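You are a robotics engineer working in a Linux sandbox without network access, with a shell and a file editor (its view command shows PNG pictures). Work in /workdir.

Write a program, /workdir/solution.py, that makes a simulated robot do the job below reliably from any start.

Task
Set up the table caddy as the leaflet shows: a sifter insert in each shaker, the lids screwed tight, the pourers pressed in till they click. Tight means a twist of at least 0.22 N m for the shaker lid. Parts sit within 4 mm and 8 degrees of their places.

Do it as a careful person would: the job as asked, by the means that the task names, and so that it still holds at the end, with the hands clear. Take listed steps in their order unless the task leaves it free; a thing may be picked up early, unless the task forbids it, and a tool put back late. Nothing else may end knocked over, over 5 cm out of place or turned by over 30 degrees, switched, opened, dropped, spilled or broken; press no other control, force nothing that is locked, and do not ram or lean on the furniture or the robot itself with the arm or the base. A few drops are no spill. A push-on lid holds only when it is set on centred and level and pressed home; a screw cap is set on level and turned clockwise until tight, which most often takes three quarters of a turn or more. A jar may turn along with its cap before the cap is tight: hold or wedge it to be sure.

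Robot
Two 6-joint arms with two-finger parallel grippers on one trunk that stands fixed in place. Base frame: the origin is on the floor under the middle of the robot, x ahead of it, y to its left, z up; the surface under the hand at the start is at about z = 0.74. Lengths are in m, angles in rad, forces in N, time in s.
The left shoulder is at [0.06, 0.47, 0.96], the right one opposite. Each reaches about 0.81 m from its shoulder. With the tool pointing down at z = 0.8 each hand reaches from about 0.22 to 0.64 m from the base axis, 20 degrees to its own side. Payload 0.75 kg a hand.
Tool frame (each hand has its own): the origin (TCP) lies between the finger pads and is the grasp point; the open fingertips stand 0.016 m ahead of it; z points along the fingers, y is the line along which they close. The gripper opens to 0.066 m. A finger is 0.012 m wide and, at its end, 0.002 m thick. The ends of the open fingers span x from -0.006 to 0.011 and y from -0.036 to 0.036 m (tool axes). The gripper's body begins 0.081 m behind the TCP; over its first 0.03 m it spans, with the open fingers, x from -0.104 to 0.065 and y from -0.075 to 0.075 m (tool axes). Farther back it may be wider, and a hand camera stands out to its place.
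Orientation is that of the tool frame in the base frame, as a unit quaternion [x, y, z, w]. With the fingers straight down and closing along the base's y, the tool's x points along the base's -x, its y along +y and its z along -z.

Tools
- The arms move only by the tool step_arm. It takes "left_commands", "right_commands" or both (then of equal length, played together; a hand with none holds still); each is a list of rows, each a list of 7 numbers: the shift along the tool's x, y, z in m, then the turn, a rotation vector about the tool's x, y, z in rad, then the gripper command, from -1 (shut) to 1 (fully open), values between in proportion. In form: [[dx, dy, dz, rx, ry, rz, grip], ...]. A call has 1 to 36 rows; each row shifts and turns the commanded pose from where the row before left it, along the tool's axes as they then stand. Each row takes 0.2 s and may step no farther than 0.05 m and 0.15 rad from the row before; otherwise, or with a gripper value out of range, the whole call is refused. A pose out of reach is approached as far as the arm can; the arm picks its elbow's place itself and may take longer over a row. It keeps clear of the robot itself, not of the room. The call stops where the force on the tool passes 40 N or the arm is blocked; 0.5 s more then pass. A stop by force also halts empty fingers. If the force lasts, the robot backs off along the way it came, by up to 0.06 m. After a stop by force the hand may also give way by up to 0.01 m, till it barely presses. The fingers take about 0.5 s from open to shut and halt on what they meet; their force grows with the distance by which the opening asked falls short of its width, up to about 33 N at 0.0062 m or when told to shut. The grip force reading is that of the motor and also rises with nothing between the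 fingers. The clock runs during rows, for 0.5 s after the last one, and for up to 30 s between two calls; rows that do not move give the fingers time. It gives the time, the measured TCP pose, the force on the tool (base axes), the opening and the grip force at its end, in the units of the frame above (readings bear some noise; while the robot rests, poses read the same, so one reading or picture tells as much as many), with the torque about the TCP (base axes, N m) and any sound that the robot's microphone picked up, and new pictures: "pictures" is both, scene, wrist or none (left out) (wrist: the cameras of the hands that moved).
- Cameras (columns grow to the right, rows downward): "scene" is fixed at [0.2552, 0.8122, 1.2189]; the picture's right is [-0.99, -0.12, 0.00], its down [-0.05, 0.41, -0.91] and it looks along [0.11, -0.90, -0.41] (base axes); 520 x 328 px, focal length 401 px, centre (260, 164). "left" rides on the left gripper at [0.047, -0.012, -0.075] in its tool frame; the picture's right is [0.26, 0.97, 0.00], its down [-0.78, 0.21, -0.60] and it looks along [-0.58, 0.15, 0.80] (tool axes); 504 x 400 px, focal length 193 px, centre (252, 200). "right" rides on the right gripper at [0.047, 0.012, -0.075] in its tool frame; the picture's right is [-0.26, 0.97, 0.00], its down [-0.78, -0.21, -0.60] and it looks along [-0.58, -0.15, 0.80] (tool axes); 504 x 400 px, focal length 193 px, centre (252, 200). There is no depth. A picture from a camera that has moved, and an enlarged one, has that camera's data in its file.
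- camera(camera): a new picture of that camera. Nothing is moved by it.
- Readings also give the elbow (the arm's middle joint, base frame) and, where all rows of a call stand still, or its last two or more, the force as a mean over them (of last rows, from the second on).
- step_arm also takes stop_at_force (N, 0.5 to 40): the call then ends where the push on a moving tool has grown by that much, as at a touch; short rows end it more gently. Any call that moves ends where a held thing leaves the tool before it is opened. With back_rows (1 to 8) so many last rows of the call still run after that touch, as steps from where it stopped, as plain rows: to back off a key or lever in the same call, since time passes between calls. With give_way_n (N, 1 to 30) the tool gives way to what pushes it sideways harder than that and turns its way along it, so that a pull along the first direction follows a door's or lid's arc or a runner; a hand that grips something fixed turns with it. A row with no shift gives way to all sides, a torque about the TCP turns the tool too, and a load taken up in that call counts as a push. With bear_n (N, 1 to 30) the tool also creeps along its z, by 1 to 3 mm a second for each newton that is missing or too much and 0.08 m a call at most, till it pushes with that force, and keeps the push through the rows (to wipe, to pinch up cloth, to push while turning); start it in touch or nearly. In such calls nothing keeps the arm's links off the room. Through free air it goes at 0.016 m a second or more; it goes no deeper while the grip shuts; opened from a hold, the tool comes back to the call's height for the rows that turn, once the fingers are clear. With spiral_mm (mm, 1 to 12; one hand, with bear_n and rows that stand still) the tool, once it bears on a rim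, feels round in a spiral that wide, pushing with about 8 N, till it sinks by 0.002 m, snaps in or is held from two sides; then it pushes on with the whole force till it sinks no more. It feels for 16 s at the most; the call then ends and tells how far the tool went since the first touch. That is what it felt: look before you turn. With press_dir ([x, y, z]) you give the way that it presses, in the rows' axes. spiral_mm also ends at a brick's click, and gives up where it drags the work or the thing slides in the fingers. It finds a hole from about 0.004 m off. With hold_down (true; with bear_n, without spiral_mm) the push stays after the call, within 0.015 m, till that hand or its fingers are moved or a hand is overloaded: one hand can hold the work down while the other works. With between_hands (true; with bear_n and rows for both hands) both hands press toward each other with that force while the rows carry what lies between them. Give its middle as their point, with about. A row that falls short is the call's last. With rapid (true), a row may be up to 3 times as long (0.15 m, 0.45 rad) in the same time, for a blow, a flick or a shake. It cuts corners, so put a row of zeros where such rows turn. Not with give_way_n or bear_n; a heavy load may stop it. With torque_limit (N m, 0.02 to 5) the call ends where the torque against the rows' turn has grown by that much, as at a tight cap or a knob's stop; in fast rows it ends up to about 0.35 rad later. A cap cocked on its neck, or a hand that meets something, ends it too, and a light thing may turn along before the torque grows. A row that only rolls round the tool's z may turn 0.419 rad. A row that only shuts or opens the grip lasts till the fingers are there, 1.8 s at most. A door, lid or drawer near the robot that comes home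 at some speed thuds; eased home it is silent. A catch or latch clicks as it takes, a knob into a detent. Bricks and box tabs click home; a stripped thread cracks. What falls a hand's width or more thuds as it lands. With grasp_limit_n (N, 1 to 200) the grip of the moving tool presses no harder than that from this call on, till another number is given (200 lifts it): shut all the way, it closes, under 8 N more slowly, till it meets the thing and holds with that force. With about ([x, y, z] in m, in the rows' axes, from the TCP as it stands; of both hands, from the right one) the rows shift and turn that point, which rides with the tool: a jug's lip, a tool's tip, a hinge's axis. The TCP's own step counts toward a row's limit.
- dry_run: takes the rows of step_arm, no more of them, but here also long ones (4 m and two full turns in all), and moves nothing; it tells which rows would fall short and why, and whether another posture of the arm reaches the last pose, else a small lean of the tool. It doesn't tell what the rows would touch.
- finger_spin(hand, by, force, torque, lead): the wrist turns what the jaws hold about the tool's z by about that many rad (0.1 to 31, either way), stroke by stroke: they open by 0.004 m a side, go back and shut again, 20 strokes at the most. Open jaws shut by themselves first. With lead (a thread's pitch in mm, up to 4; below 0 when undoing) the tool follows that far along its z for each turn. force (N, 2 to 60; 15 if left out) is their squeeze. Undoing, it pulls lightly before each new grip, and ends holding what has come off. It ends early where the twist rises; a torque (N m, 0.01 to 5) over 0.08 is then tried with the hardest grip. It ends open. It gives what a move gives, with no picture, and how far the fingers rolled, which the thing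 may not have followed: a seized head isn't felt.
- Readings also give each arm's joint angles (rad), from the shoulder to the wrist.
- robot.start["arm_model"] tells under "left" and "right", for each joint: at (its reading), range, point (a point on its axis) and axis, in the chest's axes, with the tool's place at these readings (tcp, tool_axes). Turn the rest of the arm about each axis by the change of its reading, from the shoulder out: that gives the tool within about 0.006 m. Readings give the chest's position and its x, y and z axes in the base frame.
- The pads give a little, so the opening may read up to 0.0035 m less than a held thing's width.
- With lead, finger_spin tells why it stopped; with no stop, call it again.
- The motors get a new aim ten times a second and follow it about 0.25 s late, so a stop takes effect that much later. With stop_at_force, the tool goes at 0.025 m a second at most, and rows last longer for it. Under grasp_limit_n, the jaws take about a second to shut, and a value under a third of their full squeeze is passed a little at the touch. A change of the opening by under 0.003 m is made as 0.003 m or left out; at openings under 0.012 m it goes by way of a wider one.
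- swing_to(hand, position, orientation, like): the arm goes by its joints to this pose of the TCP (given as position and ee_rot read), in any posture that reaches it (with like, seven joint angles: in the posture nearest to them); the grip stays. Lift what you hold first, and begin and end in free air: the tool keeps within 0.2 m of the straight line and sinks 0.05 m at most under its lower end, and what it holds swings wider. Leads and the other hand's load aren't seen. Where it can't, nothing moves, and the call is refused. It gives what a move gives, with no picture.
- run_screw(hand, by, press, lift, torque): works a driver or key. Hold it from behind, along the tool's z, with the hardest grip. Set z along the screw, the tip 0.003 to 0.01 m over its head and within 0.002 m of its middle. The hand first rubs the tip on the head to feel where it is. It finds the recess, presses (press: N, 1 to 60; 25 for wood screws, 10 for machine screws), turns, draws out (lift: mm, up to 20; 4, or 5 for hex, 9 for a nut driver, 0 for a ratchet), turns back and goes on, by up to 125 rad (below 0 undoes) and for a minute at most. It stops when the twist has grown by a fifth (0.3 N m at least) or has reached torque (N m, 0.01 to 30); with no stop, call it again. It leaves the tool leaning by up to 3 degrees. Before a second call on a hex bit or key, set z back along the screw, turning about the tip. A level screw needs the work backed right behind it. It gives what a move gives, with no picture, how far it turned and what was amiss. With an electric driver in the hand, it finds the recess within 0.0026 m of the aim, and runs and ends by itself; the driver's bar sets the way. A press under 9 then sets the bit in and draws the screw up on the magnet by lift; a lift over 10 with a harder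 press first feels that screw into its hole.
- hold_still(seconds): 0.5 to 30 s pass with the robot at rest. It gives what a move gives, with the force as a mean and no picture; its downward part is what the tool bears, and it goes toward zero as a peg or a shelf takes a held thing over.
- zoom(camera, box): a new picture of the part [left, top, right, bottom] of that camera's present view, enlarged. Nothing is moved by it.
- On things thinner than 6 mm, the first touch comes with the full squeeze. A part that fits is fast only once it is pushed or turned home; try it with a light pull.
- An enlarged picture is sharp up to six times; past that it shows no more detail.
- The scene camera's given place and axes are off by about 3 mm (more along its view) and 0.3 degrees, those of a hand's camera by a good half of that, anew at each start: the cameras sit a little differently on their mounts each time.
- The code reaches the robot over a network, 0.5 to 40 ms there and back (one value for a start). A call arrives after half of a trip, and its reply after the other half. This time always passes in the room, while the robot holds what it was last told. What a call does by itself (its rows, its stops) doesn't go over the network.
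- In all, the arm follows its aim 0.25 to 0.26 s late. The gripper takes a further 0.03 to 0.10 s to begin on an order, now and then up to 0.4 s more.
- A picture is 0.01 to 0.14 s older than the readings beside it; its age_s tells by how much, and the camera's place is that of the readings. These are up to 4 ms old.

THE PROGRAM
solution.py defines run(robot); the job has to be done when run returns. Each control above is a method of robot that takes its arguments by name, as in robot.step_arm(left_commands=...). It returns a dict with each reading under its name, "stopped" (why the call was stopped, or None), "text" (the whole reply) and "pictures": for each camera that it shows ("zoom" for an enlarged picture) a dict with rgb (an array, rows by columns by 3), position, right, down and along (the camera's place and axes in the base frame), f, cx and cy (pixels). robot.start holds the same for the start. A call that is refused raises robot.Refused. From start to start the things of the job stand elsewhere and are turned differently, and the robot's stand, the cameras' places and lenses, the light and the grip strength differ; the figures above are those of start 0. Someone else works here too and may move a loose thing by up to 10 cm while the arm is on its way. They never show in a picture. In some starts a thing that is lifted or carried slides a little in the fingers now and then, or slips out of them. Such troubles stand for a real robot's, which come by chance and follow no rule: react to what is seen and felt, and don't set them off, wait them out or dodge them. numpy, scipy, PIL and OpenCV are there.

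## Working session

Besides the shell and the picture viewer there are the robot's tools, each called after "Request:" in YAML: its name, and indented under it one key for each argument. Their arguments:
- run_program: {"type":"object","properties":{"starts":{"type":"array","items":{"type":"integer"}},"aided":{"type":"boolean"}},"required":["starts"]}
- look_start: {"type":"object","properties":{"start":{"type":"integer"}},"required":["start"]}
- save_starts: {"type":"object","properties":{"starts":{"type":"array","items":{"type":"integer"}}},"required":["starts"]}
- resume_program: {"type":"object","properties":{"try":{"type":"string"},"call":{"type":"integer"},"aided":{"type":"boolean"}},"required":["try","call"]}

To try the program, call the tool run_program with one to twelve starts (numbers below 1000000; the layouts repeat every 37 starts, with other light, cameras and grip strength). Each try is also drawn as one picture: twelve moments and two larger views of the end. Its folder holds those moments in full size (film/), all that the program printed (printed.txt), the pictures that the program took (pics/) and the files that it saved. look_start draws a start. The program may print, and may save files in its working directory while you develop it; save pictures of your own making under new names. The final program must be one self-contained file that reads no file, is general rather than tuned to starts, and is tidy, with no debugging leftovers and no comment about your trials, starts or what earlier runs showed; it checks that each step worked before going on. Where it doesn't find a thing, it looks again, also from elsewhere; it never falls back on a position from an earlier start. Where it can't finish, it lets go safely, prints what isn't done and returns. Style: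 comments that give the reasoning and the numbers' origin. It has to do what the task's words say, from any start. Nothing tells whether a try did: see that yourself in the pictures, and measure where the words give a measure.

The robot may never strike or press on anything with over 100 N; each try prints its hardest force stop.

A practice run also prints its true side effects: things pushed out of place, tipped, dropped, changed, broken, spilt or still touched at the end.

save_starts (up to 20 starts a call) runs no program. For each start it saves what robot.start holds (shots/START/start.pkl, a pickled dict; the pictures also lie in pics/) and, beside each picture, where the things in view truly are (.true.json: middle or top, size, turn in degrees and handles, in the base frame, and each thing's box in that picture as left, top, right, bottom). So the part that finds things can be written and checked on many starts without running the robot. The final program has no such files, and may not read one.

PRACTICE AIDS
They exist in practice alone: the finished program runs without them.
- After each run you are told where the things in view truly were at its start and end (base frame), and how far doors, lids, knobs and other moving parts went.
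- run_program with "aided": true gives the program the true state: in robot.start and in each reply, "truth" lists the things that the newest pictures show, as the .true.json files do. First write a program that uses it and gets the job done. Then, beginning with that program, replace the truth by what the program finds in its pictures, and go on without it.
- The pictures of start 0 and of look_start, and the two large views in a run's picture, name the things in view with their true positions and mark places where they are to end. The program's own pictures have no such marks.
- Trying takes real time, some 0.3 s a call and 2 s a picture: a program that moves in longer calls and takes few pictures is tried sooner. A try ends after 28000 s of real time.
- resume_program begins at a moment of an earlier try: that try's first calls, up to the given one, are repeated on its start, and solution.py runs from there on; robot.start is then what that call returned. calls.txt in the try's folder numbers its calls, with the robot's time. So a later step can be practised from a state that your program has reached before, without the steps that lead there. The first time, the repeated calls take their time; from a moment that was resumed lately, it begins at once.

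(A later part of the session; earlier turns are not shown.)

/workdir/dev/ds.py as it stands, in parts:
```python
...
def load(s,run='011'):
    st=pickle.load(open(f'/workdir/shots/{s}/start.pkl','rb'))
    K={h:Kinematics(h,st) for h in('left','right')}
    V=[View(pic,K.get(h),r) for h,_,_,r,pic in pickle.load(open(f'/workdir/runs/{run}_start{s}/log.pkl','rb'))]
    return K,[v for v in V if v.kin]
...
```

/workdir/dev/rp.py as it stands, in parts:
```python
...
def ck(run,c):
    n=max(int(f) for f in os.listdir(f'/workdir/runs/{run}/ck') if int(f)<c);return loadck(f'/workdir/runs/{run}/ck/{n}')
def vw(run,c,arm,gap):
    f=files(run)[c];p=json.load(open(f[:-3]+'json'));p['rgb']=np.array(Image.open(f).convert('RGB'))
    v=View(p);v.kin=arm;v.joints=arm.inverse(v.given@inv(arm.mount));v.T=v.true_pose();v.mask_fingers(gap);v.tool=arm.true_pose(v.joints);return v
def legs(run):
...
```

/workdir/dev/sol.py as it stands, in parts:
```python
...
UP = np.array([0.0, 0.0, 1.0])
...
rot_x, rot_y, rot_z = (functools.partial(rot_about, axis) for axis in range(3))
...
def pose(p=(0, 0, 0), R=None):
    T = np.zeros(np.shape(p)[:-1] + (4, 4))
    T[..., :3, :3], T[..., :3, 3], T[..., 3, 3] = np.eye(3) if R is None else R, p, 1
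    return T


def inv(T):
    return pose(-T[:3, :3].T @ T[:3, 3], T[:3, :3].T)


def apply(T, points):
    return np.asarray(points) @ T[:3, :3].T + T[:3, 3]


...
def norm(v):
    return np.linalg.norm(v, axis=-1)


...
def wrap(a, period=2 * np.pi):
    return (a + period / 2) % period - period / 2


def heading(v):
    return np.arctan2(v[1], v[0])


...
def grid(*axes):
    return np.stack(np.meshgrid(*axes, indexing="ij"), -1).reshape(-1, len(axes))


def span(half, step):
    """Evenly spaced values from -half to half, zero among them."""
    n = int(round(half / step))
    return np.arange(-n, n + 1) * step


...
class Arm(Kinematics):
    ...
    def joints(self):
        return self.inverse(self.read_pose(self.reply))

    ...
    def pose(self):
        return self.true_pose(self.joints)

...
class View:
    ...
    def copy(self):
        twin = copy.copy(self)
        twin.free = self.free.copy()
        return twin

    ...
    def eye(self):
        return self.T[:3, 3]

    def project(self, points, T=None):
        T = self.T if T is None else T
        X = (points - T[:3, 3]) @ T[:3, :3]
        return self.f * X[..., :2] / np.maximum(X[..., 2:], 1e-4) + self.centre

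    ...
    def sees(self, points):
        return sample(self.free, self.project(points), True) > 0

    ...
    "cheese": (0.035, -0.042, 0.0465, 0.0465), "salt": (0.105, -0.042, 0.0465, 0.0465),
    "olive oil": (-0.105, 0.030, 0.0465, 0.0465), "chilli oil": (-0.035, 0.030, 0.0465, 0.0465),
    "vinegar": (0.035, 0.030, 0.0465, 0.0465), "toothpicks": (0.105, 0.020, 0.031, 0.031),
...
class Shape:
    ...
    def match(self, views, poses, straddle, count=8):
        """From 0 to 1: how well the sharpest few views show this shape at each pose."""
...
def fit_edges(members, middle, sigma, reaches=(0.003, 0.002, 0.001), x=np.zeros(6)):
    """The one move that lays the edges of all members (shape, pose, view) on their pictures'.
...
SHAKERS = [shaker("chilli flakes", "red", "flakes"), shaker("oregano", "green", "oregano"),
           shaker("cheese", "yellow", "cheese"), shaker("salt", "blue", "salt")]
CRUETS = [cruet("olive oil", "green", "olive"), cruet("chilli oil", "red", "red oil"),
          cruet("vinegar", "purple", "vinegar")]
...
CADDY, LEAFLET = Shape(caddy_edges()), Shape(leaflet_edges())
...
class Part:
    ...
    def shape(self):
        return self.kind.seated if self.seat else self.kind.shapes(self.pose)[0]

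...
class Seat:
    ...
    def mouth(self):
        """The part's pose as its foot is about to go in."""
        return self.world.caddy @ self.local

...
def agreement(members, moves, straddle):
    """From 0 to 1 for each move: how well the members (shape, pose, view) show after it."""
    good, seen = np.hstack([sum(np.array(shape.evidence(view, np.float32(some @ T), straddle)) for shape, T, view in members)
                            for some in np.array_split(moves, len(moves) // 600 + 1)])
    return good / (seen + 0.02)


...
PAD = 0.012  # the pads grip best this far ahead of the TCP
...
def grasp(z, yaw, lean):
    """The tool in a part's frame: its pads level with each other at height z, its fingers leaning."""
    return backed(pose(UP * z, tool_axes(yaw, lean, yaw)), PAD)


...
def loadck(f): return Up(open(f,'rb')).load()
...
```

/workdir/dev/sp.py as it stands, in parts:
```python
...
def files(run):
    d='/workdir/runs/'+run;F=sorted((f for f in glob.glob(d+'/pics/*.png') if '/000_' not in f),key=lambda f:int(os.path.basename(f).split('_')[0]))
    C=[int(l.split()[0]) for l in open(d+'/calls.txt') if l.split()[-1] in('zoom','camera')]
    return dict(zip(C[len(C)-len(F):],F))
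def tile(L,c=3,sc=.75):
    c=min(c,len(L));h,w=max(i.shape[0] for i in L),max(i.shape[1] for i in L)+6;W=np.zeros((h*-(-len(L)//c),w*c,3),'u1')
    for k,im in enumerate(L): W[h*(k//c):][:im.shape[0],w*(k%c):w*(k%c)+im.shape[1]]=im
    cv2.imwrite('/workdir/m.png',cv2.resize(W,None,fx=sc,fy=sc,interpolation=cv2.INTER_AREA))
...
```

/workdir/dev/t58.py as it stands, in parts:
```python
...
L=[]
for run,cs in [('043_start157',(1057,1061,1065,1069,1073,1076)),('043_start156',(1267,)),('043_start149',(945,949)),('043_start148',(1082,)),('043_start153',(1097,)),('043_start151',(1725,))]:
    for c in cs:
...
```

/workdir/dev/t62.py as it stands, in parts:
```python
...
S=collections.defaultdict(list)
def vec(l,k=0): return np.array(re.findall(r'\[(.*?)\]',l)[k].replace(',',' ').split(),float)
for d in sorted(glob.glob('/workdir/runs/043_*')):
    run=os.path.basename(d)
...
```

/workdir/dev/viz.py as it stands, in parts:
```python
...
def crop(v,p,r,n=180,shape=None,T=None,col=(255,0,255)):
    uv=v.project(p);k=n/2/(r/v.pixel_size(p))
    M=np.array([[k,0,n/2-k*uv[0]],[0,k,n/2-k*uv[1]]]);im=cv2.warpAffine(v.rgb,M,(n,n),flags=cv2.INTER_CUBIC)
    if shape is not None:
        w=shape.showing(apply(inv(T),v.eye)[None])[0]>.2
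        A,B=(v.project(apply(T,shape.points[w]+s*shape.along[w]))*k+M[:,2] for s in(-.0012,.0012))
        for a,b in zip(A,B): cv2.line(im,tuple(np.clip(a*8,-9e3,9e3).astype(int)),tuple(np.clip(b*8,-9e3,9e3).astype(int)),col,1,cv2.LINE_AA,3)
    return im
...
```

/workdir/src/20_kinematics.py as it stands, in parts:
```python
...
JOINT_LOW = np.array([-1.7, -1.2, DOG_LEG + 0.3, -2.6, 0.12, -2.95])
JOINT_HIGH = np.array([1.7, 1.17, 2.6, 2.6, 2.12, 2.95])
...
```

```bash
cd /workdir/dev; cat > t60.py <<'E'
from hd import *
run='043_start151'
L=[]
for leg in legs(run):
    if leg['kind'].name!='chilli oil' or leg['c'] not in (1031,1321): continue
    ev=[e for e in leg['ev'] if e[1]=='held']
    job=ck(run,ev[0][0]);W=job.world;arm=[a for a in job.arms if a.name==leg['arm']][0]
    kind=leg['kind']
    for c,_,l in ev[:3]:
        v=vw(run,c,arm,.023)
        g=grid(span(.012,.003),span(.024,.003),span(.5,.05),np.arange(16)*np.pi/32)
        hold=grasp(leg['z'],0,leg['lean']);pads=hold@pose(UP*PAD);N=pose(UP*leg['z'])
        Ts=v.tool@inv(hold)@N@pose(np.c_[g[:,0],0*g[:,0],g[:,1]],rot_y(g[:,2])@rot_z(g[:,3]))@inv(N)
        sc=np.concatenate([kind.shape.match([v],x,.002) for x in np.array_split(Ts,40)])
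        k=sc.argmax();T=Ts[k]
        neck=apply(T,UP*leg['z'])
        for it in range(2):
            T=fit_edges([(kind.shape,T,v)],neck,[.002,.002,.002,.02,.02,.05])@T
        m2=agreement([(kind.shape,T,v)],np.eye(4)[None],.002)[0]
        print(c,leg['arm'],sc[k].round(2),g[k]*[1e3,1e3,57,57],'->',round(m2,2),'yaw vs caddy',np.degrees(wrap(heading(T[:,0])-heading(W.caddy[:,0]),np.pi/2)).round(1))
        L.append(crop(v,apply(T,kind.middle),.075,380,kind.shape,T)[...,::-1].copy())
tile(L,3,1)
E
python3 t60.py
```

```text
1047 right 0.41 [  6.    -24.      2.85   44.768] -> 0.8 yaw vs caddy 0.4
1059 right 0.44 [ -3.    -15.      8.55   44.768] -> 0.83 yaw vs caddy -0.3
1071 right 0.39 [  0.    -24.     14.25   39.172] -> 0.56 yaw vs caddy -1.3
1336 left 0.54 [12.     3.     0.    61.556] -> 0.84 yaw vs caddy -6.7
```

View /workdir/m.png

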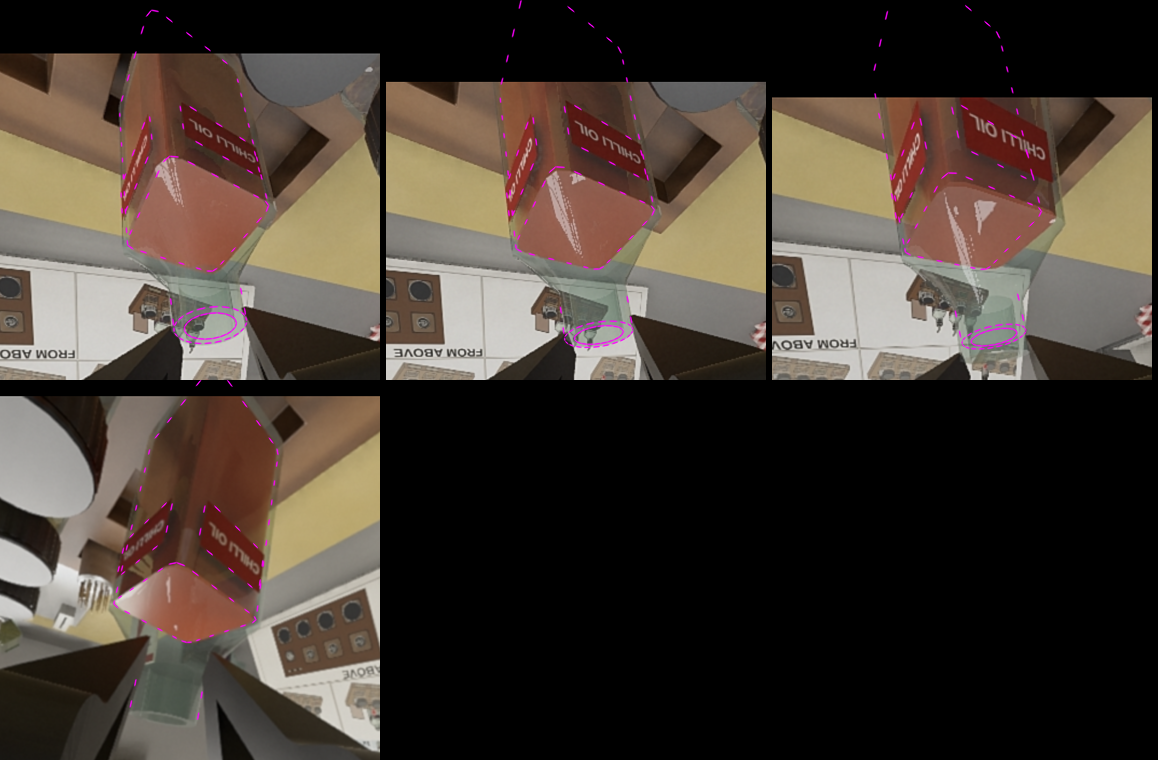

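```bash
cd /workdir/dev; cat > t63.py <<'E'
from hd import *
import collections
S=collections.defaultdict(list)
def vec(l,k=0): return np.array(re.findall(r'\[(.*?)\]',l)[k].replace(',',' ').split(),float)
for d in sorted(glob.glob('/workdir/runs/043_*')):
    run=os.path.basename(d)
    for leg in legs(run):
        k=leg['kind'];name='cruet' if k in CRUETS else 'shaker' if k in SHAKERS else k.name
        for e in [e for e in leg['ev'] if e[1]=='held'][:1]:
            m=float(e[2].split()[3]);S[name].append((m,run[-3:],e[0],k.name,leg['w'],leg['lean'],vec(e[2]).tolist()))
for key,v in sorted(S.items()):
    m=np.array([x[0] for x in v]);print(key,len(v),np.percentile(m,[0,5,25,50,75]).round(2))
    for x in sorted(v)[:6]: print('    ',x)
    for x in v:
        if np.linalg.norm(x[-1][:3])>5 or np.linalg.norm(x[-1][3:])>5: print('   big',x)
E
python3 t63.py
```

```text
card 14 [0.46 0.48 0.55 0.59 0.65]
     (0.4645, '155', 1132, 'card', 0.002, 0.75, [-0.7, -1.0, 0.7, -0.9, -0.1, -1.1])
     (0.4879, '150', 916, 'card', 0.002, 0.45, [-7.1, 1.4, 7.8, -1.0, -4.2, -0.2])
     (0.5122, '156', 1061, 'card', 0.002, 0.75, [0.4, -1.7, -0.4, 0.2, 0.1, -0.3])
     (0.5536, '154', 882, 'card', 0.002, 0.6, [-0.4, 0.3, 0.2, 0.3, -0.0, 0.3])
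     (0.558, '157', 886, 'card', 0.002, 0.3, [5.1, 0.1, -1.4, -0.1, 1.2, 0.5])
     (0.5637, '152', 835, 'card', 0.002, 0.3, [-0.4, 0.1, 0.1, 0.1, -0.1, 0.3])
   big (0.4879, '150', 916, 'card', 0.002, 0.45, [-7.1, 1.4, 7.8, -1.0, -4.2, -0.2])
   big (0.558, '157', 886, 'card', 0.002, 0.3, [5.1, 0.1, -1.4, -0.1, 1.2, 0.5])
cruet 55 [0.19 0.3  0.55 0.69 0.73]
     (0.1934, '157', 990, 'chilli oil', 0.045, 1.95, [0.7, 1.0, -1.0, 0.8, 0.1, 0.8])
     (0.2848, '147', 1033, 'chilli oil', 0.045, 2.1, [0.3, 0.7, -1.1, 0.2, 0.4, 0.1])
     (0.2851, '147', 972, 'olive oil', 0.045, 2.4, [0.1, -1.0, -0.9, -0.3, 0.0, -0.2])
     (0.3042, '151', 1047, 'chilli oil', 0.0244, 0.6, [2.3, 0.9, -2.9, -0.4, 1.3, 0.1])
     (0.3726, '151', 1336, 'chilli oil', 0.0244, 0.75, [-1.1, -0.5, 0.6, 0.2, -0.6, 0.1])
     (0.386, '155', 1339, 'chilli oil', 0.045, 1.35, [-0.1, 0.8, -0.5, -0.2, 0.3, -0.1])
   big (0.5505, '151', 1423, 'olive oil', 0.045, 1.05, [-9.2, -0.6, 8.4, -0.3, -6.3, 0.5])
   big (0.5786, '151', 1508, 'vinegar', 0.0244, 1.5, [0.7, -0.3, 17.9, 0.1, -6.3, 0.3])
   big (0.6375, '151', 1531, 'vinegar', 0.045, 0.6, [4.4, 1.2, 2.1, -0.2, 1.0, -0.0])
insert 60 [0.34 0.43 0.64 0.71 0.75]
     (0.3355, '148', 462, 'insert', 0.036, 0.15, [0.7, 1.0, -0.5, -0.1, -0.2, 0.0])
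     (0.3657, '156', 566, 'insert', 0.036, 0.45, [-0.5, -0.6, 0.7, 0.3, -0.4, -0.2])
     (0.4093, '157', 499, 'insert', 0.036, 0.3, [0.8, 0.2, -0.2, 0.0, -0.7, -0.0])
     (0.4285, '155', 560, 'insert', 0.036, 0.45, [-0.2, -0.7, 1.3, 0.6, -0.3, -0.3])
     (0.4544, '158', 446, 'insert', 0.036, 0.75, [0.5, 0.3, 0.6, -0.1, -0.7, 0.1])
     (0.4965, '151', 582, 'insert', 0.036, 0.3, [-0.2, 1.1, 0.9, 0.1, -0.8, -0.0])
lid 54 [0.44 0.55 0.64 0.72 0.76]
     (0.4432, '153', 753, 'lid', 0.046, 0.75, [-1.0, 0.1, -0.0, 0.1, -1.2, -0.1])
     (0.5318, '152', 641, 'lid', 0.046, 0.45, [-1.2, -0.9, 0.4, 0.1, -0.9, -0.0])
     (0.5505, '150', 726, 'lid', 0.046, 0.6, [-1.7, 0.1, 0.8, -0.1, 0.3, 0.0])
     (0.5511, '153', 823, 'lid', 0.046, 0.6, [2.0, 0.7, -1.4, 0.2, 1.0, -0.0])
     (0.5524, '156', 642, 'lid', 0.046, 0.6, [-0.9, -0.1, 0.0, 0.1, -1.5, -0.1])
     (0.5961, '148', 719, 'lid', 0.046, 0.6, [-3.2, 0.0, 0.8, -0.1, 2.8, 0.1])
pourer 42 [0.41 0.43 0.49 0.54 0.57]
     (0.4069, '155', 1482, 'pourer', 0.0242, 0.6, [-0.7, 0.1, -0.6, -0.3, -0.2, 0.4])
     (0.4199, '150', 1135, 'pourer', 0.0242, 0.3, [-0.3, -1.0, -0.0, -0.2, 0.4, 0.4])
     (0.4321, '158', 1070, 'pourer', 0.0242, 0.3, [0.7, -0.2, -1.0, -1.0, 0.1, -2.1])
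     (0.437, '154', 1099, 'pourer', 0.0242, 0.3, [0.4, 0.3, -0.7, 0.2, 0.1, 0.8])
     (0.4564, '151', 1843, 'pourer', 0.0242, 0.45, [-2.1, -0.6, -0.4, -0.4, -0.3, -0.6])
     (0.4565, '150', 1171, 'pourer', 0.0242, 0.6, [0.5, -0.3, -0.3, 1.2, -0.1, 0.5])
shaker 66 [0.29 0.4  0.62 0.69 0.73]
     (0.2856, '155', 344, 'salt', 0.045, 2.4, [1.3, 1.7, -4.3, -0.4, -0.0, 0.4])
     (0.3099, '155', 392, 'salt', 0.038, -0.75, [-0.1, 0.6, 0.0, -0.2, 0.8, -0.3])
     (0.3391, '158', 214, 'oregano', 0.045, -0.6, [-2.8, 0.0, 1.7, -0.1, 0.0, -0.1])
     (0.3892, '153', 214, 'oregano', 0.045, -0.6, [-0.2, -0.1, -1.8, 0.4, -0.6, 0.1])
     (0.4441, '150', 212, 'oregano', 0.045, 0.3, [0.3, -1.7, 0.4, 0.4, -0.1, -0.2])
     (0.4673, '157', 276, 'salt', 0.045, 2.1, [0.3, -1.3, -2.5, -0.5, -0.9, -0.3])
   big (0.7974, '148', 180, 'chilli flakes', 0.045, 0.3, [1.5, -0.7, 4.8, 0.3, 1.7, 0.1])
toothpicks 15 [0.14 0.15 0.25 0.43 0.49]
     (0.1391, '152', 784, 'toothpicks', 0.03, 0.15, [1.6, 0.5, -0.1, -0.2, 0.5, 0.0])
     (0.1579, '155', 1003, 'toothpicks', 0.03, 0.15, [-1.0, 0.4, -1.3, -0.2, 0.4, 0.1])
     (0.2164, '151', 972, 'toothpicks', 0.03, 0.15, [-0.5, 0.8, -0.1, 0.1, -0.2, -0.0])
     (0.2271, '158', 895, 'toothpicks', 0.03, 0.15, [-0.1, -0.6, -0.3, -0.0, 0.2, -0.0])
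     (0.2685, '147', 864, 'toothpicks', 0.03, -0.0, [1.9, -1.2, -0.5, 0.0, 0.5, -0.0])
     (0.3059, '150', 809, 'toothpicks', 0.03, 0.3, [0.3, 0.2, -0.7, 0.0, 0.6, 0.0])
```

```bash
cd /workdir; cat dev/dev.py; cat dev/x5.py | head -30; cat shots/0/pics/*right*.true.json | head -c 1500; echo; grep -h " at \[" runs/043_*/log.txt | python3 -c "
import sys,re,numpy as np
v=np.array([re.findall(r'\[(.*?)\]',l)[0].split() for l in sys.stdin],float);print(len(v),v.std(0));print(np.sort(abs(v[:,0]))[-10:],np.sort(abs(v[:,1]))[-10:],np.sort(abs(v[:,2]))[-10:])"; sed -n '/def pourer_edges/,/^def caddy/p' src/50_shapes.py; sed -n '/^def fit_edges/,/^def /p' src/50_shapes.py
```

```text
import pickle,os,sys,io,time,traceback,warnings
warnings.simplefilter('ignore');cv2.setNumThreads(1)
DEG=np.array([1e3]*3+[57.3]*3)
class Spy:
    def __init__(s,r,n=0): s.r,s.n,s.start,s.Refused,s.t,s.pics=r,n,r.start,r.Refused,0,0
    def __getattr__(s,k):
        def f(**a):
            s.n+=1;o=getattr(s.r,k)(**a);s.t=o.get('time',s.t);s.pics+=k in('camera','zoom')
            if o.get('stopped') or o.get('heard'): note('!!',k,o.get('stopped'),o.get('heard'))
            return o
        return f
def fmt(x):
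    if isinstance(x,np.ndarray): return '['+' '.join(('%.3f' if abs(x).max()<1 and len(x)==3 else '%.1f')%v for v in x)+']'
    return '%.4g'%x if isinstance(x,(float,np.floating)) else str(x)
def note(*a):
    if SPY: open('log.txt','a').write('%d %.0f '%(SPY.n,SPY.t)+' '.join(map(fmt,a))+'\n')
SPY=None
class Pk(pickle.Pickler):
    def persistent_id(s,o): return o.name if isinstance(o,Kind) else 'robot' if isinstance(o,Spy) else ('cls',o.__name__) if isinstance(o,type) and o.__name__ in('Job','Arm','World','Part','Seat') else None
class Up(pickle.Unpickler):
    def persistent_load(s,i): return SPY if i=='robot' else globals()[i[1]] if isinstance(i,tuple) else next(k for k in WANTED if k.name==i)
def checkpoint(job):
    if SPY:
        os.makedirs('ck',exist_ok=True);Pk(open('ck/%d'%SPY.n,'wb')).dump(job);note('ck cpu %.0f'%time.process_time())
def loadck(f): return Up(open(f,'rb')).load()
RESUME=None
def run(robot):
    global SPY
    SPY=Spy(robot)
    try:
        if RESUME: SPY.n=int(RESUME.split('/')[-1]);job=loadck('/workdir/runs/'+RESUME)
        else: job=Job(SPY)
        job.work()
    except Exception as e: print('EXC',repr(e),[(f.name,f.lineno) for f in traceback.extract_tb(e.__traceback__)][1:][-5:]);note('EXC',traceback.format_exc())
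    print('t %.0f cpu %.0f'%(SPY.t,time.process_time()),sum('TROUBLE' in l for l in open('log.txt')),'troubles')

def run(robot):
    out=[]
    for name in('left','right'):
        a=Arm(robot,name);a.fix_aim()
        for P in[(0.33,0.2,0.92,0,0.1,0),(0.45,0.2,0.9,0.5,0.3,0.5),(0.42,-0.05,0.93,0.8,0.3,0.9),(0.6,0.35,0.92,0,0.5,0)]:
            T=side_pose(a,*P)
            if not np.isfinite(strain(a,T)): continue
            a.travel(T);q0=a.target.copy();s=np.array([1,1,-1,1,1,1.]);last=0;R=[]
            for d in[-.04,0,.012,.024,.04,.028,.016,.004,-.008,-.02,-.04,-.02,0]:
                rows=[]
                for u in np.linspace(last,d,int(abs(d-last)/.007)+2)[1:]: rows+=a.rows_to(a.forward(q0+BIAS+s*u))
                a.send(rows);last=d;R.append(np.r_[d,(a.joints-q0-BIAS)*s])
            out.append((name,P,q0,np.array(R)))
        a.travel(side_pose(a,*PARKING))
    pickle.dump(out,open('hy.pkl','wb'))
{"time_s": 0.0, "things": [{"name": "wooden caddy block", "centre": [0.475, -0.07, 0.768], "size": [0.29, 0.16, 0.028], "yaw": -90.0, "tilt": 0, "foot_top_z": [0.754, 0.782], "box": [221, 110, 394, 218]}, {"name": "chilli flakes shaker", "centre": [0.545, 0.257, 0.793], "size": [0.045, 0.045, 0.078], "yaw": -90.0, "tilt": 0, "foot_top_z": [0.754, 0.832]}, {"name": "sifter insert", "centre": [0.465, 0.257, 0.76], "size": [0.036, 0.036, 0.013], "yaw": -90.0, "tilt": 0, "foot_top_z": [0.754, 0.767], "box": [477, 115, 504, 137]}, {"name": "oregano shaker", "centre": [0.545, 0.121, 0.793], "size": [0.045, 0.045, 0.078], "yaw": -90.0, "tilt": 0, "foot_top_z": [0.754, 0.832]}, {"name": "sifter insert", "centre": [0.481, 0.107, 0.76], "size": [0.036, 0.036, 0.013], "yaw": 2.0, "tilt": 0, "foot_top_z": [0.754, 0.767]}, {"name": "hard cheese shaker", "centre": [0.369, 0.124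, 0.793], "size": [0.045, 0.045, 0.078], "yaw": -110.0, "tilt": 0, "foot_top_z": [0.754, 0.832], "box": [401, 66, 481, 108]}, {"name": "sifter insert", "centre": [0.309, 0.238, 0.76], "size": [0.036, 0.036, 0.013], "yaw": 98.0, "tilt": 0, "foot_top_z": [0.754, 0.767]}, {"name": "salt shaker", "centre": [0.469, 0.314, 0.793], "size": [0.045, 0.045, 0.078], "yaw": 168.0, "tilt": 0, "foot_top_z": [0.754, 0.832]}, {"name": "sifter insert", "centre": [0.604, 0.26, 0.76], "size": [0.036, 0.036, 0.013], "yaw": 99.0, "tilt": 0, "foot_top_z": [0.754, 0.767]}, {"name": "olive oil cruet", "centre": [0.603, -0.369, 0.815], "size
313 [1.41841766 1.20936718 0.9152608  0.23948239 0.20093993 0.28709835]
[ 2.3  2.4  2.7  3.   3.2  3.4  7.5  7.5  7.9 15.5] [2.7 3.  3.  3.  3.1 3.4 4.5 4.8 6.6 7.7] [2.4 2.5 2.6 2.7 2.7 2.7 3.2 3.9 3.9 4.2]
def pourer_edges():
    """Its plug, which is narrower at the foot; the collar and its cap; the spout, bent towards x."""
    knee, tip = (level(ring(radius, 8), 0) @ rot_y(bend).T + at
                 for radius, bend, at in [(3.5, 0.25, (0, 0, 47.7)), (2.5, 0.5, (8.2, 0, 63.7))])
    return (wall(level(ring(6.1, 12), 1), level(ring(8.1, 12), 5.6), "black", 1.0, (True, False))
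            + tube(8.1, 5.6, 13, "black", count=12) + face(level(ring(6.1, 12), 1)[::-1], "black", 0.5)
            + tube(12.5, 18, 26.5, "black", 1.0, (True, False)) + disc(12.5, 27.5, "black")
            + face(level(ring(12.5), 18)[::-1], "black", 0.5)
            + disc(8.2, 30.2, "steel", count=12)
            + wall(level(ring(4.5, 8), 32), knee, "mirror", 0.5, (False, False))
            + wall(knee, tip, "mirror", 0.5, (False, False)) + face(tip, "mirror"))


def caddy_edges():
def fit_edges(members, middle, sigma, reaches=(0.003, 0.002, 0.001), x=np.zeros(6)):
    """The one move that lays the edges of all members (shape, pose, view) on their pictures'.

    sigma tells how far they may shift and turn about `middle`; reaches, how far to look in each round."""
    def move(x):
        return nudged(pose(middle), x) @ pose(-middle)

    def residual(x):
        M = move(x)
        return np.concatenate([((v.project(apply(M @ T, p)) - uv) * normal).sum(1) * size
                               for (_, T, v), (p, uv, normal, size) in zip(members, edges)])

    for reach in reaches:
        edges = [shape.snap(v, move(x) @ T, reach) for shape, T, v in members]
        x = robust_fit(residual, sigma, reach / 2, x)[0]
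    return move(x)
```

```bash
cd /workdir/dev; cat > t60.py <<'E'
from hd import *
run='043_start151'
job=ck(run,1150);W=job.world;p=W.steps[5][1].mouth[:3,3];L=[]
F=files(run)
for c in sorted(F):
    if not 1000<c<1560: continue
    j=json.load(open(F[c][:-3]+'json'));name='left' if 'left' in str(j.get('camera',F[c])) else 'right'
    arm=[a for a in job.arms if a.name==name][0]
    v=vw(run,c,arm,.05)
    if not np.isfinite(v.joints).all(): continue
    uv=v.project(p)
    if (uv>20).all() and uv[0]<v.rgb.shape[1]-20 and uv[1]<v.rgb.shape[0]-20 and v.sees(p[None])[0] and (v.eye-p)[2]/norm(v.eye-p)>.75:
        im=crop(v,p,.06,200,CADDY,W.caddy)[...,::-1].copy();cv2.putText(im,str(c),(2,12),0,.45,(0,255,0),1);L.append(im)
print(len(L),j.keys());tile(L[:30],6,1)
E
python3 t60.py
```

```text
20 dict_keys(['position', 'right', 'down', 'along', 'f', 'cx', 'cy', 'age_s'])
```

View /workdir/m.png

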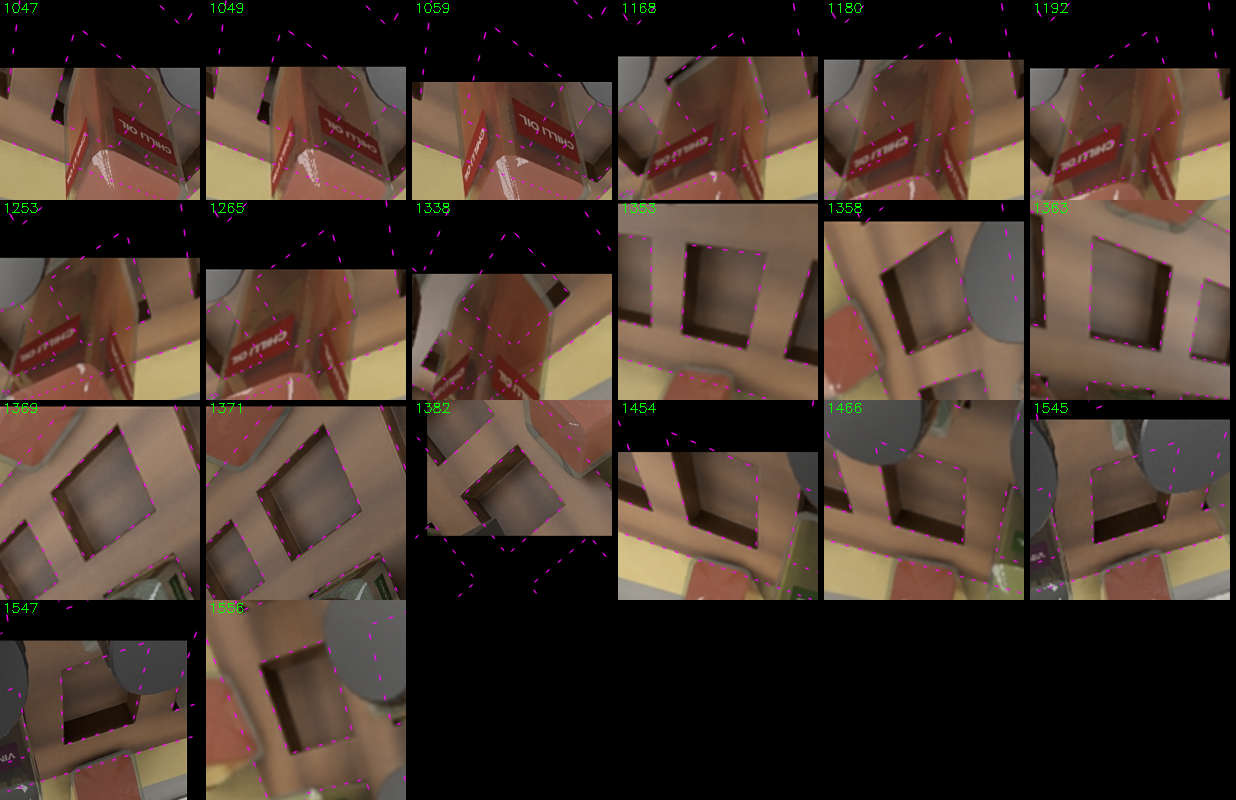

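```bash
cd /workdir; grep -h -B3 -A3 " at \[\(15.5\|7.5\|7.9\|-7.5\|-7.9\|-15.5\)" runs/043_*/log.txt | cut -c1-150; grep -h -A2 -E " at \[\S+ -?[4-9]\." runs/043_*/log.txt | cut -c1-150; cat dev/ed.py
```

```text
1321 1726 way 1 [1.0]
1324 1733 confirm chilli oil 0.8184 [-1.1 -1.3 0.0 0.0 -0.0 -1.0]
1327 1736 confirm chilli oil 0.825 [-0.2 0.2 0.5 -0.0 -0.0 -0.2]
1329 1738 at [7.5 -0.1 0.7 -0.1 0.8 0.4]
1331 1740 grip 0.0208 0.0244 [-2.4 2.7 -3.3 0.5 0.2 -0.1]
1332 1741 way 2 [0.4, 1.0]
1336 1745 held 0.3726 [-1.1 -0.5 0.6 0.2 -0.6 0.1] 0.0207
--
666 851 way 1 [1.0]
669 857 confirm lid 0.82 [-0.8 0.3 0.4 -0.0 0.0 0.0]
672 859 confirm lid 0.8379 [0.1 0.2 0.3 -0.0 0.0 0.0]
674 862 at [7.5 2.0 -4.2 1.4 0.2 1.4]
676 864 grip 0.0419 0.046 [8.0 2.4 -1.6 0.3 0.1 -1.7]
677 866 way 2 [1.0, 1.0]
681 871 held 0.615 [-1.9 0.6 1.6 -0.3 0.9 0.2] 0.0419
--
808 1101 way 1 [1.0]
811 1106 confirm lid 0.7844 [0.8 -0.3 -0.9 0.4 -2.7 -0.0]
814 1108 confirm lid 0.8032 [0.2 0.1 -0.3 0.4 -0.5 0.8]
816 1111 at [-15.5 -6.6 3.9 0.4 -0.8 2.1]
818 1113 grip 0.0416 0.046 [16.0 -9.2 -1.1 0.1 -1.1 -1.8]
819 1115 way 2 [1.0, 1.0]
823 1121 held 0.5511 [2.0 0.7 -1.4 0.2 1.0 -0.0] 0.0416
--
581 666 way 1 [1.0]
584 670 confirm lid 0.8194 [-0.3 -0.1 0.4 0.0 -0.0 0.0]
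587 672 confirm lid 0.4383 [-0.1 -0.2 0.1 0.0 -0.0 0.0]
589 674 at [-7.9 3.4 -3.9 -0.0 -0.9 -0.8]
591 676 grip 0 0.046 [-1.9 3.0 2.4 0.5 -0.1 0.1]
591 676 TROUBLE the fingers missed the lid
595 681 way 1 [0.4]
619 716 at [1.6 4.8 1.6 -0.5 0.0 0.4]
621 718 grip 0.0438 0.046 [-4.4 1.5 -2.2 0.2 0.5 -0.2]
622 720 way 2 [1.0, 1.0]
--
1501 1980 at [0.3 4.5 1.4 -0.5 0.1 -0.1]
1503 1982 grip 0.0234 0.0244 [-2.3 -0.6 -2.9 -0.2 0.2 0.2]
1504 1984 way 2 [1.0, 1.0]
--
545 651 at [-2.2 7.7 -2.7 0.2 -0.0 1.7]
547 654 grip 0.0346 0.036 [6.2 -6.8 3.8 -0.4 -0.5 -1.6]
548 655 way 2 [1.0, 1.0]
--
816 1111 at [-15.5 -6.6 3.9 0.4 -0.8 2.1]
818 1113 grip 0.0416 0.046 [16.0 -9.2 -1.1 0.1 -1.1 -1.8]
819 1115 way 2 [1.0, 1.0]
def sub(f,a,b):
    f='/workdir/src/'+f;s=open(f).read();assert s.count(a)==1,(f,a,s.count(a));open(f,'w').write(s.replace(a,b))
def cut(f,a,b,new):
    "replace from a up to (not including) b; b=None: to the end"
    f='/workdir/src/'+f;s=open(f).read();assert s.count(a)==1,(f,a,s.count(a));i=s.index(a);j=len(s) if b is None else s.index(b,i+1);open(f,'w').write(s[:i]+new+s[j:])
```

```bash
cd /workdir; grep -H -E " at \[(-?[5-9]\.|-?1[0-9]\.|\S+ -?[4-9]\.)" runs/04[23]_*/log.txt | cut -c1-150; cd dev; cat > t64.py <<'E'
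from hd import *
for d in sorted(glob.glob('/workdir/runs/04[23]_*')):
    run=os.path.basename(d)
    for leg in legs(run):
        for c,w,l in leg['ev']:
            if w=='at':
                m=np.array(re.findall(r'\[(.*?)\]',l)[0].split(),float)
                if abs(m[:2]).max()>4:
                    job=ck(run,c);arm=[a for a in job.arms if a.name==leg['arm']][0]
                    out=[]
                    for cc in (c-5,c-2):
                        if cc in files(run): out.append(vw(run,cc,arm,.05).joints.round(2))
                    print(run[-3:],c,leg['kind'].name,leg['arm'],leg['lean'],leg['p'],m[:3],*out,(arm.learnt*1e3).round(0)[1])
print(JOINT_LOW,JOINT_HIGH)
E
python3 t64.py; cat ../src/20_kinematics.py
```

```text
runs/042_start139/log.txt:1241 1609 at [-1.5 -4.2 -1.4 0.3 -0.3 0.1]
runs/042_start144/log.txt:354 355 at [-2.2 5.1 -4.5 -1.1 -0.1 0.3]
runs/042_start145/log.txt:1306 1637 at [7.1 0.4 4.1 -0.1 0.7 0.3]
runs/042_start145/log.txt:1393 1746 at [-6.7 0.6 2.9 -0.4 -0.5 0.2]
runs/043_start147/log.txt:619 716 at [1.6 4.8 1.6 -0.5 0.0 0.4]
runs/043_start151/log.txt:1329 1738 at [7.5 -0.1 0.7 -0.1 0.8 0.4]
runs/043_start151/log.txt:1501 1980 at [0.3 4.5 1.4 -0.5 0.1 -0.1]
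runs/043_start153/log.txt:545 651 at [-2.2 7.7 -2.7 0.2 -0.0 1.7]
runs/043_start153/log.txt:674 862 at [7.5 2.0 -4.2 1.4 0.2 1.4]
runs/043_start153/log.txt:816 1111 at [-15.5 -6.6 3.9 0.4 -0.8 2.1]
runs/043_start156/log.txt:589 674 at [-7.9 3.4 -3.9 -0.0 -0.9 -0.8]
139 1241 pourer right 0.3 [ 0.425 -0.329  0.79 ] [-1.5 -4.2 -1.4] [ 0.19  0.18  2.06  0.32  0.79 -1.39] [ 0.22  0.29  2.09  0.38  0.65 -1.42] [ -4.  -2. -12.  -4.   7.  -3.]
144 354 insert left 0.3 [0.522 0.162 0.762] [-2.2  5.1 -4.5] [-0.43  0.76  1.13 -0.33  1.18  1.53] [-0.46  0.83  1.16 -0.34  1.09  1.53] [ 1. -9.  4. -2. -1.  3.]
145 1306 pourer right 0.6 [0.506 0.017 0.902] [7.1 0.4 4.1] [ 0.75  0.54  1.24  0.27  0.82 -0.44] [ 0.75  0.66  1.15  0.28  0.78 -0.44] [  2.  10. -12.  -4.   7.   9.]
145 1364 pourer left 0.6 [0.498 0.015 0.903] [ 4.3 -0.1  2.5] [-0.56  0.75  0.84 -0.56  1.34  1.22] [-0.61  0.82  0.83 -0.56  1.26  1.22] [  2.  -0. -10.  -2.   3.   5.]
145 1393 pourer right -0.6 [0.498 0.015 0.903] [-6.7  0.6  2.9] [ 0.97  0.59  1.14 -0.38  0.97 -2.38] [ 0.94  0.7   1.06 -0.37  0.93 -2.4 ] [  3.  12. -12.  -6.   9.  12.]
147 619 lid left 0.3 [0.44  0.391 0.764] [1.6 4.8 1.6] [-0.45  0.27  2.    0.41  0.82 -1.77] [-0.41  0.37  2.03  0.47  0.69 -1.81] [  3.  -9.  11.  -0. -10.   9.]
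151 1329 chilli oil left 0.75 [0.652 0.048 0.816] [ 7.5 -0.1  0.7] [-0.56  0.73  1.08 -0.27  0.66  0.39] [-0.56  0.89  0.89 -0.27  0.68  0.39] [ -2.   6. -12.   5.  12. -10.]
151 1501 vinegar right 1.5 [ 0.638 -0.26   0.777] [0.3 4.5 1.4] [ 0.54  0.81  1.01 -0.25  1.05 -0.9 ] [ 0.52  0.94  0.93 -0.26  1.01 -0.89] [ -5.   4. -12.   7.   0.   2.]
153 545 insert left 0.3 [0.462 0.07  0.762] [-2.2  7.7 -2.7] [-0.64  0.89  0.9  -0.27  1.33  1.53] [-0.66  0.94  0.95 -0.28  1.22  1.54] [ -5.  -5.   4.  12.  -1. -12.]
153 674 lid left 0.6 [0.283 0.245 0.764] [ 7.5  2.  -4.2] [-0.38  0.45  1.86 -0.43  1.26  2.48] [-0.43  0.5   1.96 -0.48  1.12  2.53] [-12. -12.  12.  11.  -3. -12.]
153 816 lid left 0.6 [0.613 0.275 0.761] [-15.5  -6.6   3.9] [-0.34  0.88  0.91 -0.02  1.18 -0.16] [-0.35  0.92  0.99  0.    1.02 -0.17] [-12. -12.  12.  11.  -8. -12.]
156 589 lid right 0.6 [0.352 0.161 0.765] [-7.9  3.4 -3.9] [ 1.09  0.82  1.17  0.23  0.56 -0.32] [ 1.1   0.98  0.97  0.21  0.6  -0.29] [ 1. -1. -3. -2.  1.  5.]
[-1.7   -1.2    0.497 -2.6    0.12  -2.95 ] [1.7  1.17 2.6  2.6  2.12 2.95]
# ---------------------------------------------------------------- the arms' kinematics
# Link lengths as robot.start["arm_model"] gives them. The upper arm has a 0.06 m dog-leg.
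UPPER_ARM, FOREARM, HAND = 0.3059, 0.3, 0.1997
DOG_LEG = np.arctan2(0.06, 0.3)
LINK_TO_TOOL = np.array([[0.0, 0, 1], [0, 1, 0], [-1, 0, 0]])
# Joint ranges with a margin; the elbow also stays 0.3 rad short of a straight arm, 7 mm of reach.
JOINT_LOW = np.array([-1.7, -1.2, DOG_LEG + 0.3, -2.6, 0.12, -2.95])
JOINT_HIGH = np.array([1.7, 1.17, 2.6, 2.6, 2.12, 2.95])


class Kinematics:
    """One arm. Joints: shoulder yaw and pitch, elbow, forearm roll, wrist pitch, wrist roll.

    The true joints are the read ones plus constant offsets and a sag that grows with the
    reach. These, and how the camera sits on its mount, are in `errors` once calibrated."""

    # How large each error may be: six offsets, two sags, the camera's shift and turn.
    SIGMA = np.array([0.02, 0.012, 0.012, 0.05, 0.03, 0.04, 0.01, 0.01] + [0.002] * 3 + [0.003] * 3)

    def __init__(self, name, start):
        self.name = name
        self.side = -1 if name == "left" else 1  # the left arm is the right one mirrored
        self.shoulder = np.array(start["arm_model"][name]["point"][1]) + start["chest position"]
        self.errors = np.zeros(len(self.SIGMA))
        self.cast = np.zeros(3, np.float32)  # its camera's colour cast
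        picture = start["pictures"][name]
        self.mount = inv(self.read_pose(start)) @ camera_pose(picture)
        self.focal, self.frame = picture["f"], np.array(picture["rgb"].shape[1::-1])

    def read_pose(self, reply):
        R = Rotation.from_quat(reply[self.name + "_ee_rot"]).as_matrix()
        return pose(reply[self.name + "_position"], R)

    def read_joints(self, reply):
        a, s = reply[self.name + "_joint angles"], self.side
        return np.array([s * a[0], a[1], a[3], s * a[4], a[5], s * a[6]])

    def links(self, q):
        """The forearm's pose, at the wrist, and the tool's; for one set of joints or for many."""
        yaw, pitch, bend, roll, flex, spin = q.T
        upper = rot_z(yaw) @ rot_y(pitch + DOG_LEG - np.pi / 2)
        forearm = rot_z(yaw) @ rot_y(pitch + bend - np.pi / 2)
        wrist = self.shoulder + UPPER_ARM * upper[..., 0] + FOREARM * forearm[..., 0]
        R = forearm @ rot_x(roll) @ rot_y(flex) @ rot_x(spin) @ LINK_TO_TOOL
        return pose(wrist, forearm), pose(wrist + HAND * R[..., 2], R)

    def forward(self, q):
        return self.links(q)[1]

    def inverse(self, T):
        """Elbow-up joints for poses (..., 4, 4); NaN where the wrist is out of reach."""
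        R = T[..., :3, :3]
        w = T[..., :3, 3] - HAND * R[..., 2] - self.shoulder
        c = ((w ** 2).sum(-1) - UPPER_ARM ** 2 - FOREARM ** 2) / (2 * UPPER_ARM * FOREARM)
        bend = np.arccos(np.where(abs(c) < 1, c, np.nan))
        yaw = np.arctan2(w[..., 1], w[..., 0])
        rise = np.arctan2(w[..., 2], np.hypot(w[..., 0], w[..., 1])) + np.arctan2(
            FOREARM * np.sin(bend), UPPER_ARM + FOREARM * np.cos(bend))
        dip = bend - rise
        x = np.stack([np.cos(yaw) * np.cos(dip), np.sin(yaw) * np.cos(dip), -np.sin(dip)], -1)
        y = np.stack([-np.sin(yaw), np.cos(yaw), 0 * yaw], -1)
        M = np.stack([x, y, np.cross(x, y)], -2) @ R @ LINK_TO_TOOL.T
        return np.stack([yaw, np.pi / 2 - DOG_LEG - rise, bend + DOG_LEG,
                         np.arctan2(M[..., 1, 0], -M[..., 2, 0]),
                         np.arccos(np.clip(M[..., 0, 0], -1, 1)),
                         np.arctan2(M[..., 0, 1], M[..., 0, 2])], -1)

    def offsets(self, q, errors=None):
        e = self.errors if errors is None else errors
        upper, fore = np.sin(q[1] + DOG_LEG), np.sin(q[1] + q[2])  # the links' lever arms
        return e[:6] + [0, e[6] * (upper + fore - 1.5), e[7] * (fore - 1), 0, 0, 0]

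    def correction(self, q, errors=None):
        """What turns a pose read at the joints q into the true one."""
        return self.forward(q + self.offsets(q, errors)) @ inv(self.forward(q))

    def remount(self, errors=None):
        """The true camera in the frame of the given one."""
        e = self.errors if errors is None else errors
        return pose(e[8:11], rot(e[11:14]))
```

```bash
cd /workdir; grep -E " at \[|!!|TROUBLE|LEG|SLIDE" runs/043_start153/log.txt | cut -c1-130 | awk '$1<1000' | grep -v "torque grew"; cd dev; cat > t65.py <<'E'
from hd import *
np.set_printoptions(linewidth=200,suppress=True)
run='043_start153'
for c in sorted(int(f) for f in os.listdir(f'/workdir/runs/{run}/ck')):
    job=loadck(f'/workdir/runs/{run}/ck/{c}');a=job.arms[0]
    print(c,a.adrift,(a.learnt[1]*1e3).round(0),(a.learnt[2]*1e3).round(0),((a.target-a.joints)*1e3).round(0))
E
python3 t65.py
```

```text
164 110 LEG chilli flakes left 0.07869 0.045 0.044 0.3 [0.542 0.206 0.795] chilli flakes [0.429 -0.016 0.762]
173 142 at [0.3 0.3 1.5 0.1 -0.2 -0.2]
197 167 LEG oregano left 1.198 0.045 0.044 -0.6 [0.529 0.067 0.796] oregano [0.430 -0.086 0.762]
205 177 at [0.6 2.1 -1.4 -0.5 -0.0 -0.5]
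231 211 LEG salt left 4.2 0.045 0.044 0.3 [0.567 0.140 0.796] None [0.350 0.110 0.754]
240 222 at [0.4 -0.7 0.8 -0.2 -0.1 -0.0]
255 238 LEG salt right 0.16 0.045 0.044 0.45 [0.349 0.105 0.792] salt [0.430 -0.227 0.762]
265 260 at [0.3 1.0 0.1 -0.0 -0.1 0.3]
289 286 LEG cheese left 4.693 0.038 0.071 0.75 [0.541 0.274 0.796] cheese [0.429 -0.158 0.762]
298 299 at [0.3 -0.6 -0.2 0.3 0.0 0.0]
383 414 LEG insert left 0.04084 0.036 0.01227 0.3 [0.360 0.271 0.762] chilli flakes [0.430 -0.016 0.833]
392 427 at [1.6 0.6 -1.2 -0.0 -0.0 -0.1]
424 472 LEG insert left 0.6445 0.036 0.01389 0.6 [0.462 0.138 0.762] oregano [0.430 -0.087 0.833]
434 493 at [0.0 -2.4 -2.2 0.5 0.3 -0.4]
466 540 LEG insert left 3.822 0.036 0.01459 0.75 [0.394 0.195 0.762] cheese [0.430 -0.157 0.833]
476 558 at [0.6 0.9 0.5 0.1 -0.0 0.1]
536 638 LEG insert left 4.2 0.036 0.01227 0.3 [0.462 0.070 0.762] None [0.350 0.110 0.754]
545 651 at [-2.2 7.7 -2.7 0.2 -0.0 1.7]
560 670 LEG insert right 0.1615 0.036 0.01311 0.45 [0.361 0.108 0.761] salt [0.430 -0.226 0.833]
571 693 at [-0.5 -1.6 0.7 0.2 -0.0 0.3]
593 718 LEG lid left 0.04 0.046 0.012 0.3 [0.317 0.022 0.764] chilli flakes [0.427 -0.018 0.835]
602 731 at [0.1 -0.1 -0.7 0.3 -0.2 2.1]
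664 846 LEG lid left 0.5578 0.046 0.012 0.6 [0.283 0.245 0.764] oregano [0.430 -0.085 0.835]
674 862 at [7.5 2.0 -4.2 1.4 0.2 1.4]
736 975 LEG lid right 3.4 0.046 0.012 0.75 [0.273 -0.063 0.760] cheese [0.429 -0.156 0.835]
745 987 at [0.5 -0.3 0.1 -0.3 0.0 0.2]
806 1097 LEG lid left 4.384 0.046 0.012 0.6 [0.613 0.275 0.761] None [0.350 0.080 0.754]
816 1111 at [-15.5 -6.6 3.9 0.4 -0.8 2.1]
831 1129 LEG lid right 0.5888 0.046 0.012 0.3 [0.364 0.077 0.764] salt [0.430 -0.227 0.835]
842 1153 at [-0.4 -0.1 1.0 0.2 0.1 -0.2]
913 1281 LEG toothpicks right 0.1903 0.03 0.035 0.3 [0.317 -0.305 0.787] toothpicks [0.492 -0.227 0.762]
921 1288 at [0.5 0.6 0.1 0.3 -0.2 0.0]
945 1319 LEG card right 0.04 0.002 0.075 0.3 [0.448 -0.451 0.809] card [0.535 -0.227 0.762]
960 1334 at [-1.0 -0.1 -1.0 0.0 -0.0 -0.0]
999 1372 LEG chilli oil right 0.04 0.045 0.073 0.3 [0.584 -0.548 0.817] chilli oil [0.501 -0.087 0.762]
0 True [0. 0. 0. 0. 0. 0.] [0. 0. 0. 0. 0. 0.] [0. 0. 0. 0. 0. 0.]
164 False [0. 0. 0. 0. 0. 0.] [0. 0. 0. 0. 0. 0.] [-1. -6.  6.  2. -4. -2.]
197 False [-0. -3. -4.  2.  0. -2.] [-0. -1. -2.  3.  1. -1.] [-2. -1.  6.  4. -6. -4.]
231 False [-0. -4. -5.  3.  2. -1.] [-0. -1. -2.  5.  7.  0.] [ -1.  -1.  14.  -5. -15.   1.]
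255 False [ 2. -6. -0.  1. -0. -2.] [ 2. -2.  3.  3. -0.  0.] [-4. -4.  4.  6.  1. -8.]
289 False [ 2. -6. -0.  1. -0. -2.] [ 2. -2.  3.  3. -0.  0.] [ 4.  1. -0. -1.  0. -1.]
383 False [  3. -10.   4.  -3.   0.   7.] [ 4. -9.  7. -6.  1.  8.] [ 10.  13. -10.   5.  -1.   8.]
424 False [  6. -10.   7.  -3.  -1.   8.] [ 5. -9.  8. -5. -3.  7.] [ 9. 15. -9.  1. -2.  6.]
466 False [  3. -10.  11.   5.   0.   5.] [ 3. -9. 12. -3.  0.  0.] [ 11.  12. -10.  -2.  -5.  11.]
536 False [ -5.  -5.   4.  12.  -1. -12.] [ -6.  -3.   3.  12.   6. -12.] [ -4.  14. -23.  23.  22. -43.]
560 False [-10.  -9.   9.   2.  -3. -12.] [-11.  -5.   5.   2.   2. -12.] [ -2.  -5.   7.   0.  13. -31.]
593 False [-10.  -9.   9.   2.  -3. -12.] [-11.  -5.   5.   2.   2. -12.] [-19. -64.  24.   7.  39. -46.]
625 False [-12. -12.  12.  11.  -3. -12.] [-12.  -6.  12.  10.  -0. -12.] [ -3.  -2.   0.  13.  -7. -42.]
664 False [-12. -12.  12.  11.  -3. -12.] [-12.  -6.  12.  10.  -0. -12.] [-13. -65.  28.  -7.  35. -40.]
697 False [-12. -12.  12.  11.  -8. -12.] [-12. -10.  12.  10. -12. -12.] [ -5. -11.  15.  34. -18. -51.]
736 False [-12. -12.  12.  11.  -8. -12.] [-12. -10.  12.  10. -12. -12.] [-14. -62.  21.  -6.  49. -47.]
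768 False [-12. -12.  12.  11.  -8. -12.] [-12. -10.  12.  10. -12. -12.] [-14. -62.  21.  -6.  49. -47.]
806 False [-12. -12.  12.  11.  -8. -12.] [-12. -10.  12.  10. -12. -12.] [-14. -62.  21.  -6.  49. -47.]
831 False [-12. -12.  12.  10. -12. -12.] [ -9. -12.  12.   4. -12. -12.] [  0. -28.  53. -19. -34. -15.]
865 False [-12. -12.  12.  10. -12. -12.] [ -9. -12.  12.   4. -12. -12.] [-10. -56.  26.  -4.  42. -38.]
913 False [-12. -12.  12.  10. -12. -12.] [ -9. -12.  12.   4. -12. -12.] [-10. -56.  26.  -4.  42. -38.]
945 False [-12. -12.  12.  10. -12. -12.] [ -9. -12.  12.   4. -12. -12.] [-10. -56.  26.  -4.  42. -38.]
999 False [-12. -12.  12.  10. -12. -12.] [ -9. -12.  12.   4. -12. -12.] [-10. -56.  26.  -4.  42. -38.]
1030 False [-12. -12.  12.  10. -12. -12.] [ -9. -12.  12.   4. -12. -12.] [-10. -56.  26.  -4.  42. -38.]
1062 False [-12. -12.  12.  10. -12. -12.] [ -9. -12.  12.   4. -12. -12.] [-10. -56.  26.  -4.  42. -38.]
1094 False [-12. -12.  12.  10. -12. -12.] [ -9. -12.  12.   4. -12. -12.] [-10. -56.  26.  -4.  42. -38.]
1097 False [-12. -12.  12.  10. -12. -12.] [ -9. -12.  12.   4. -12. -12.] [-10. -56.  26.  -4.  42. -38.]
1132 False [-12. -12.  12.  10. -12. -12.] [ -9. -12.  12.   4. -12. -12.] [-10. -56.  26.  -4.  42. -38.]
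1167 False [-12. -12.  12.  10. -12. -12.] [ -9. -12.  12.   4. -12. -12.] [-10. -56.  26.  -4.  42. -38.]
1201 False [-12. -12.  12.  10. -12. -12.] [ -9. -12.  12.   4. -12. -12.] [-10. -56.  26.  -4.  42. -38.]
```

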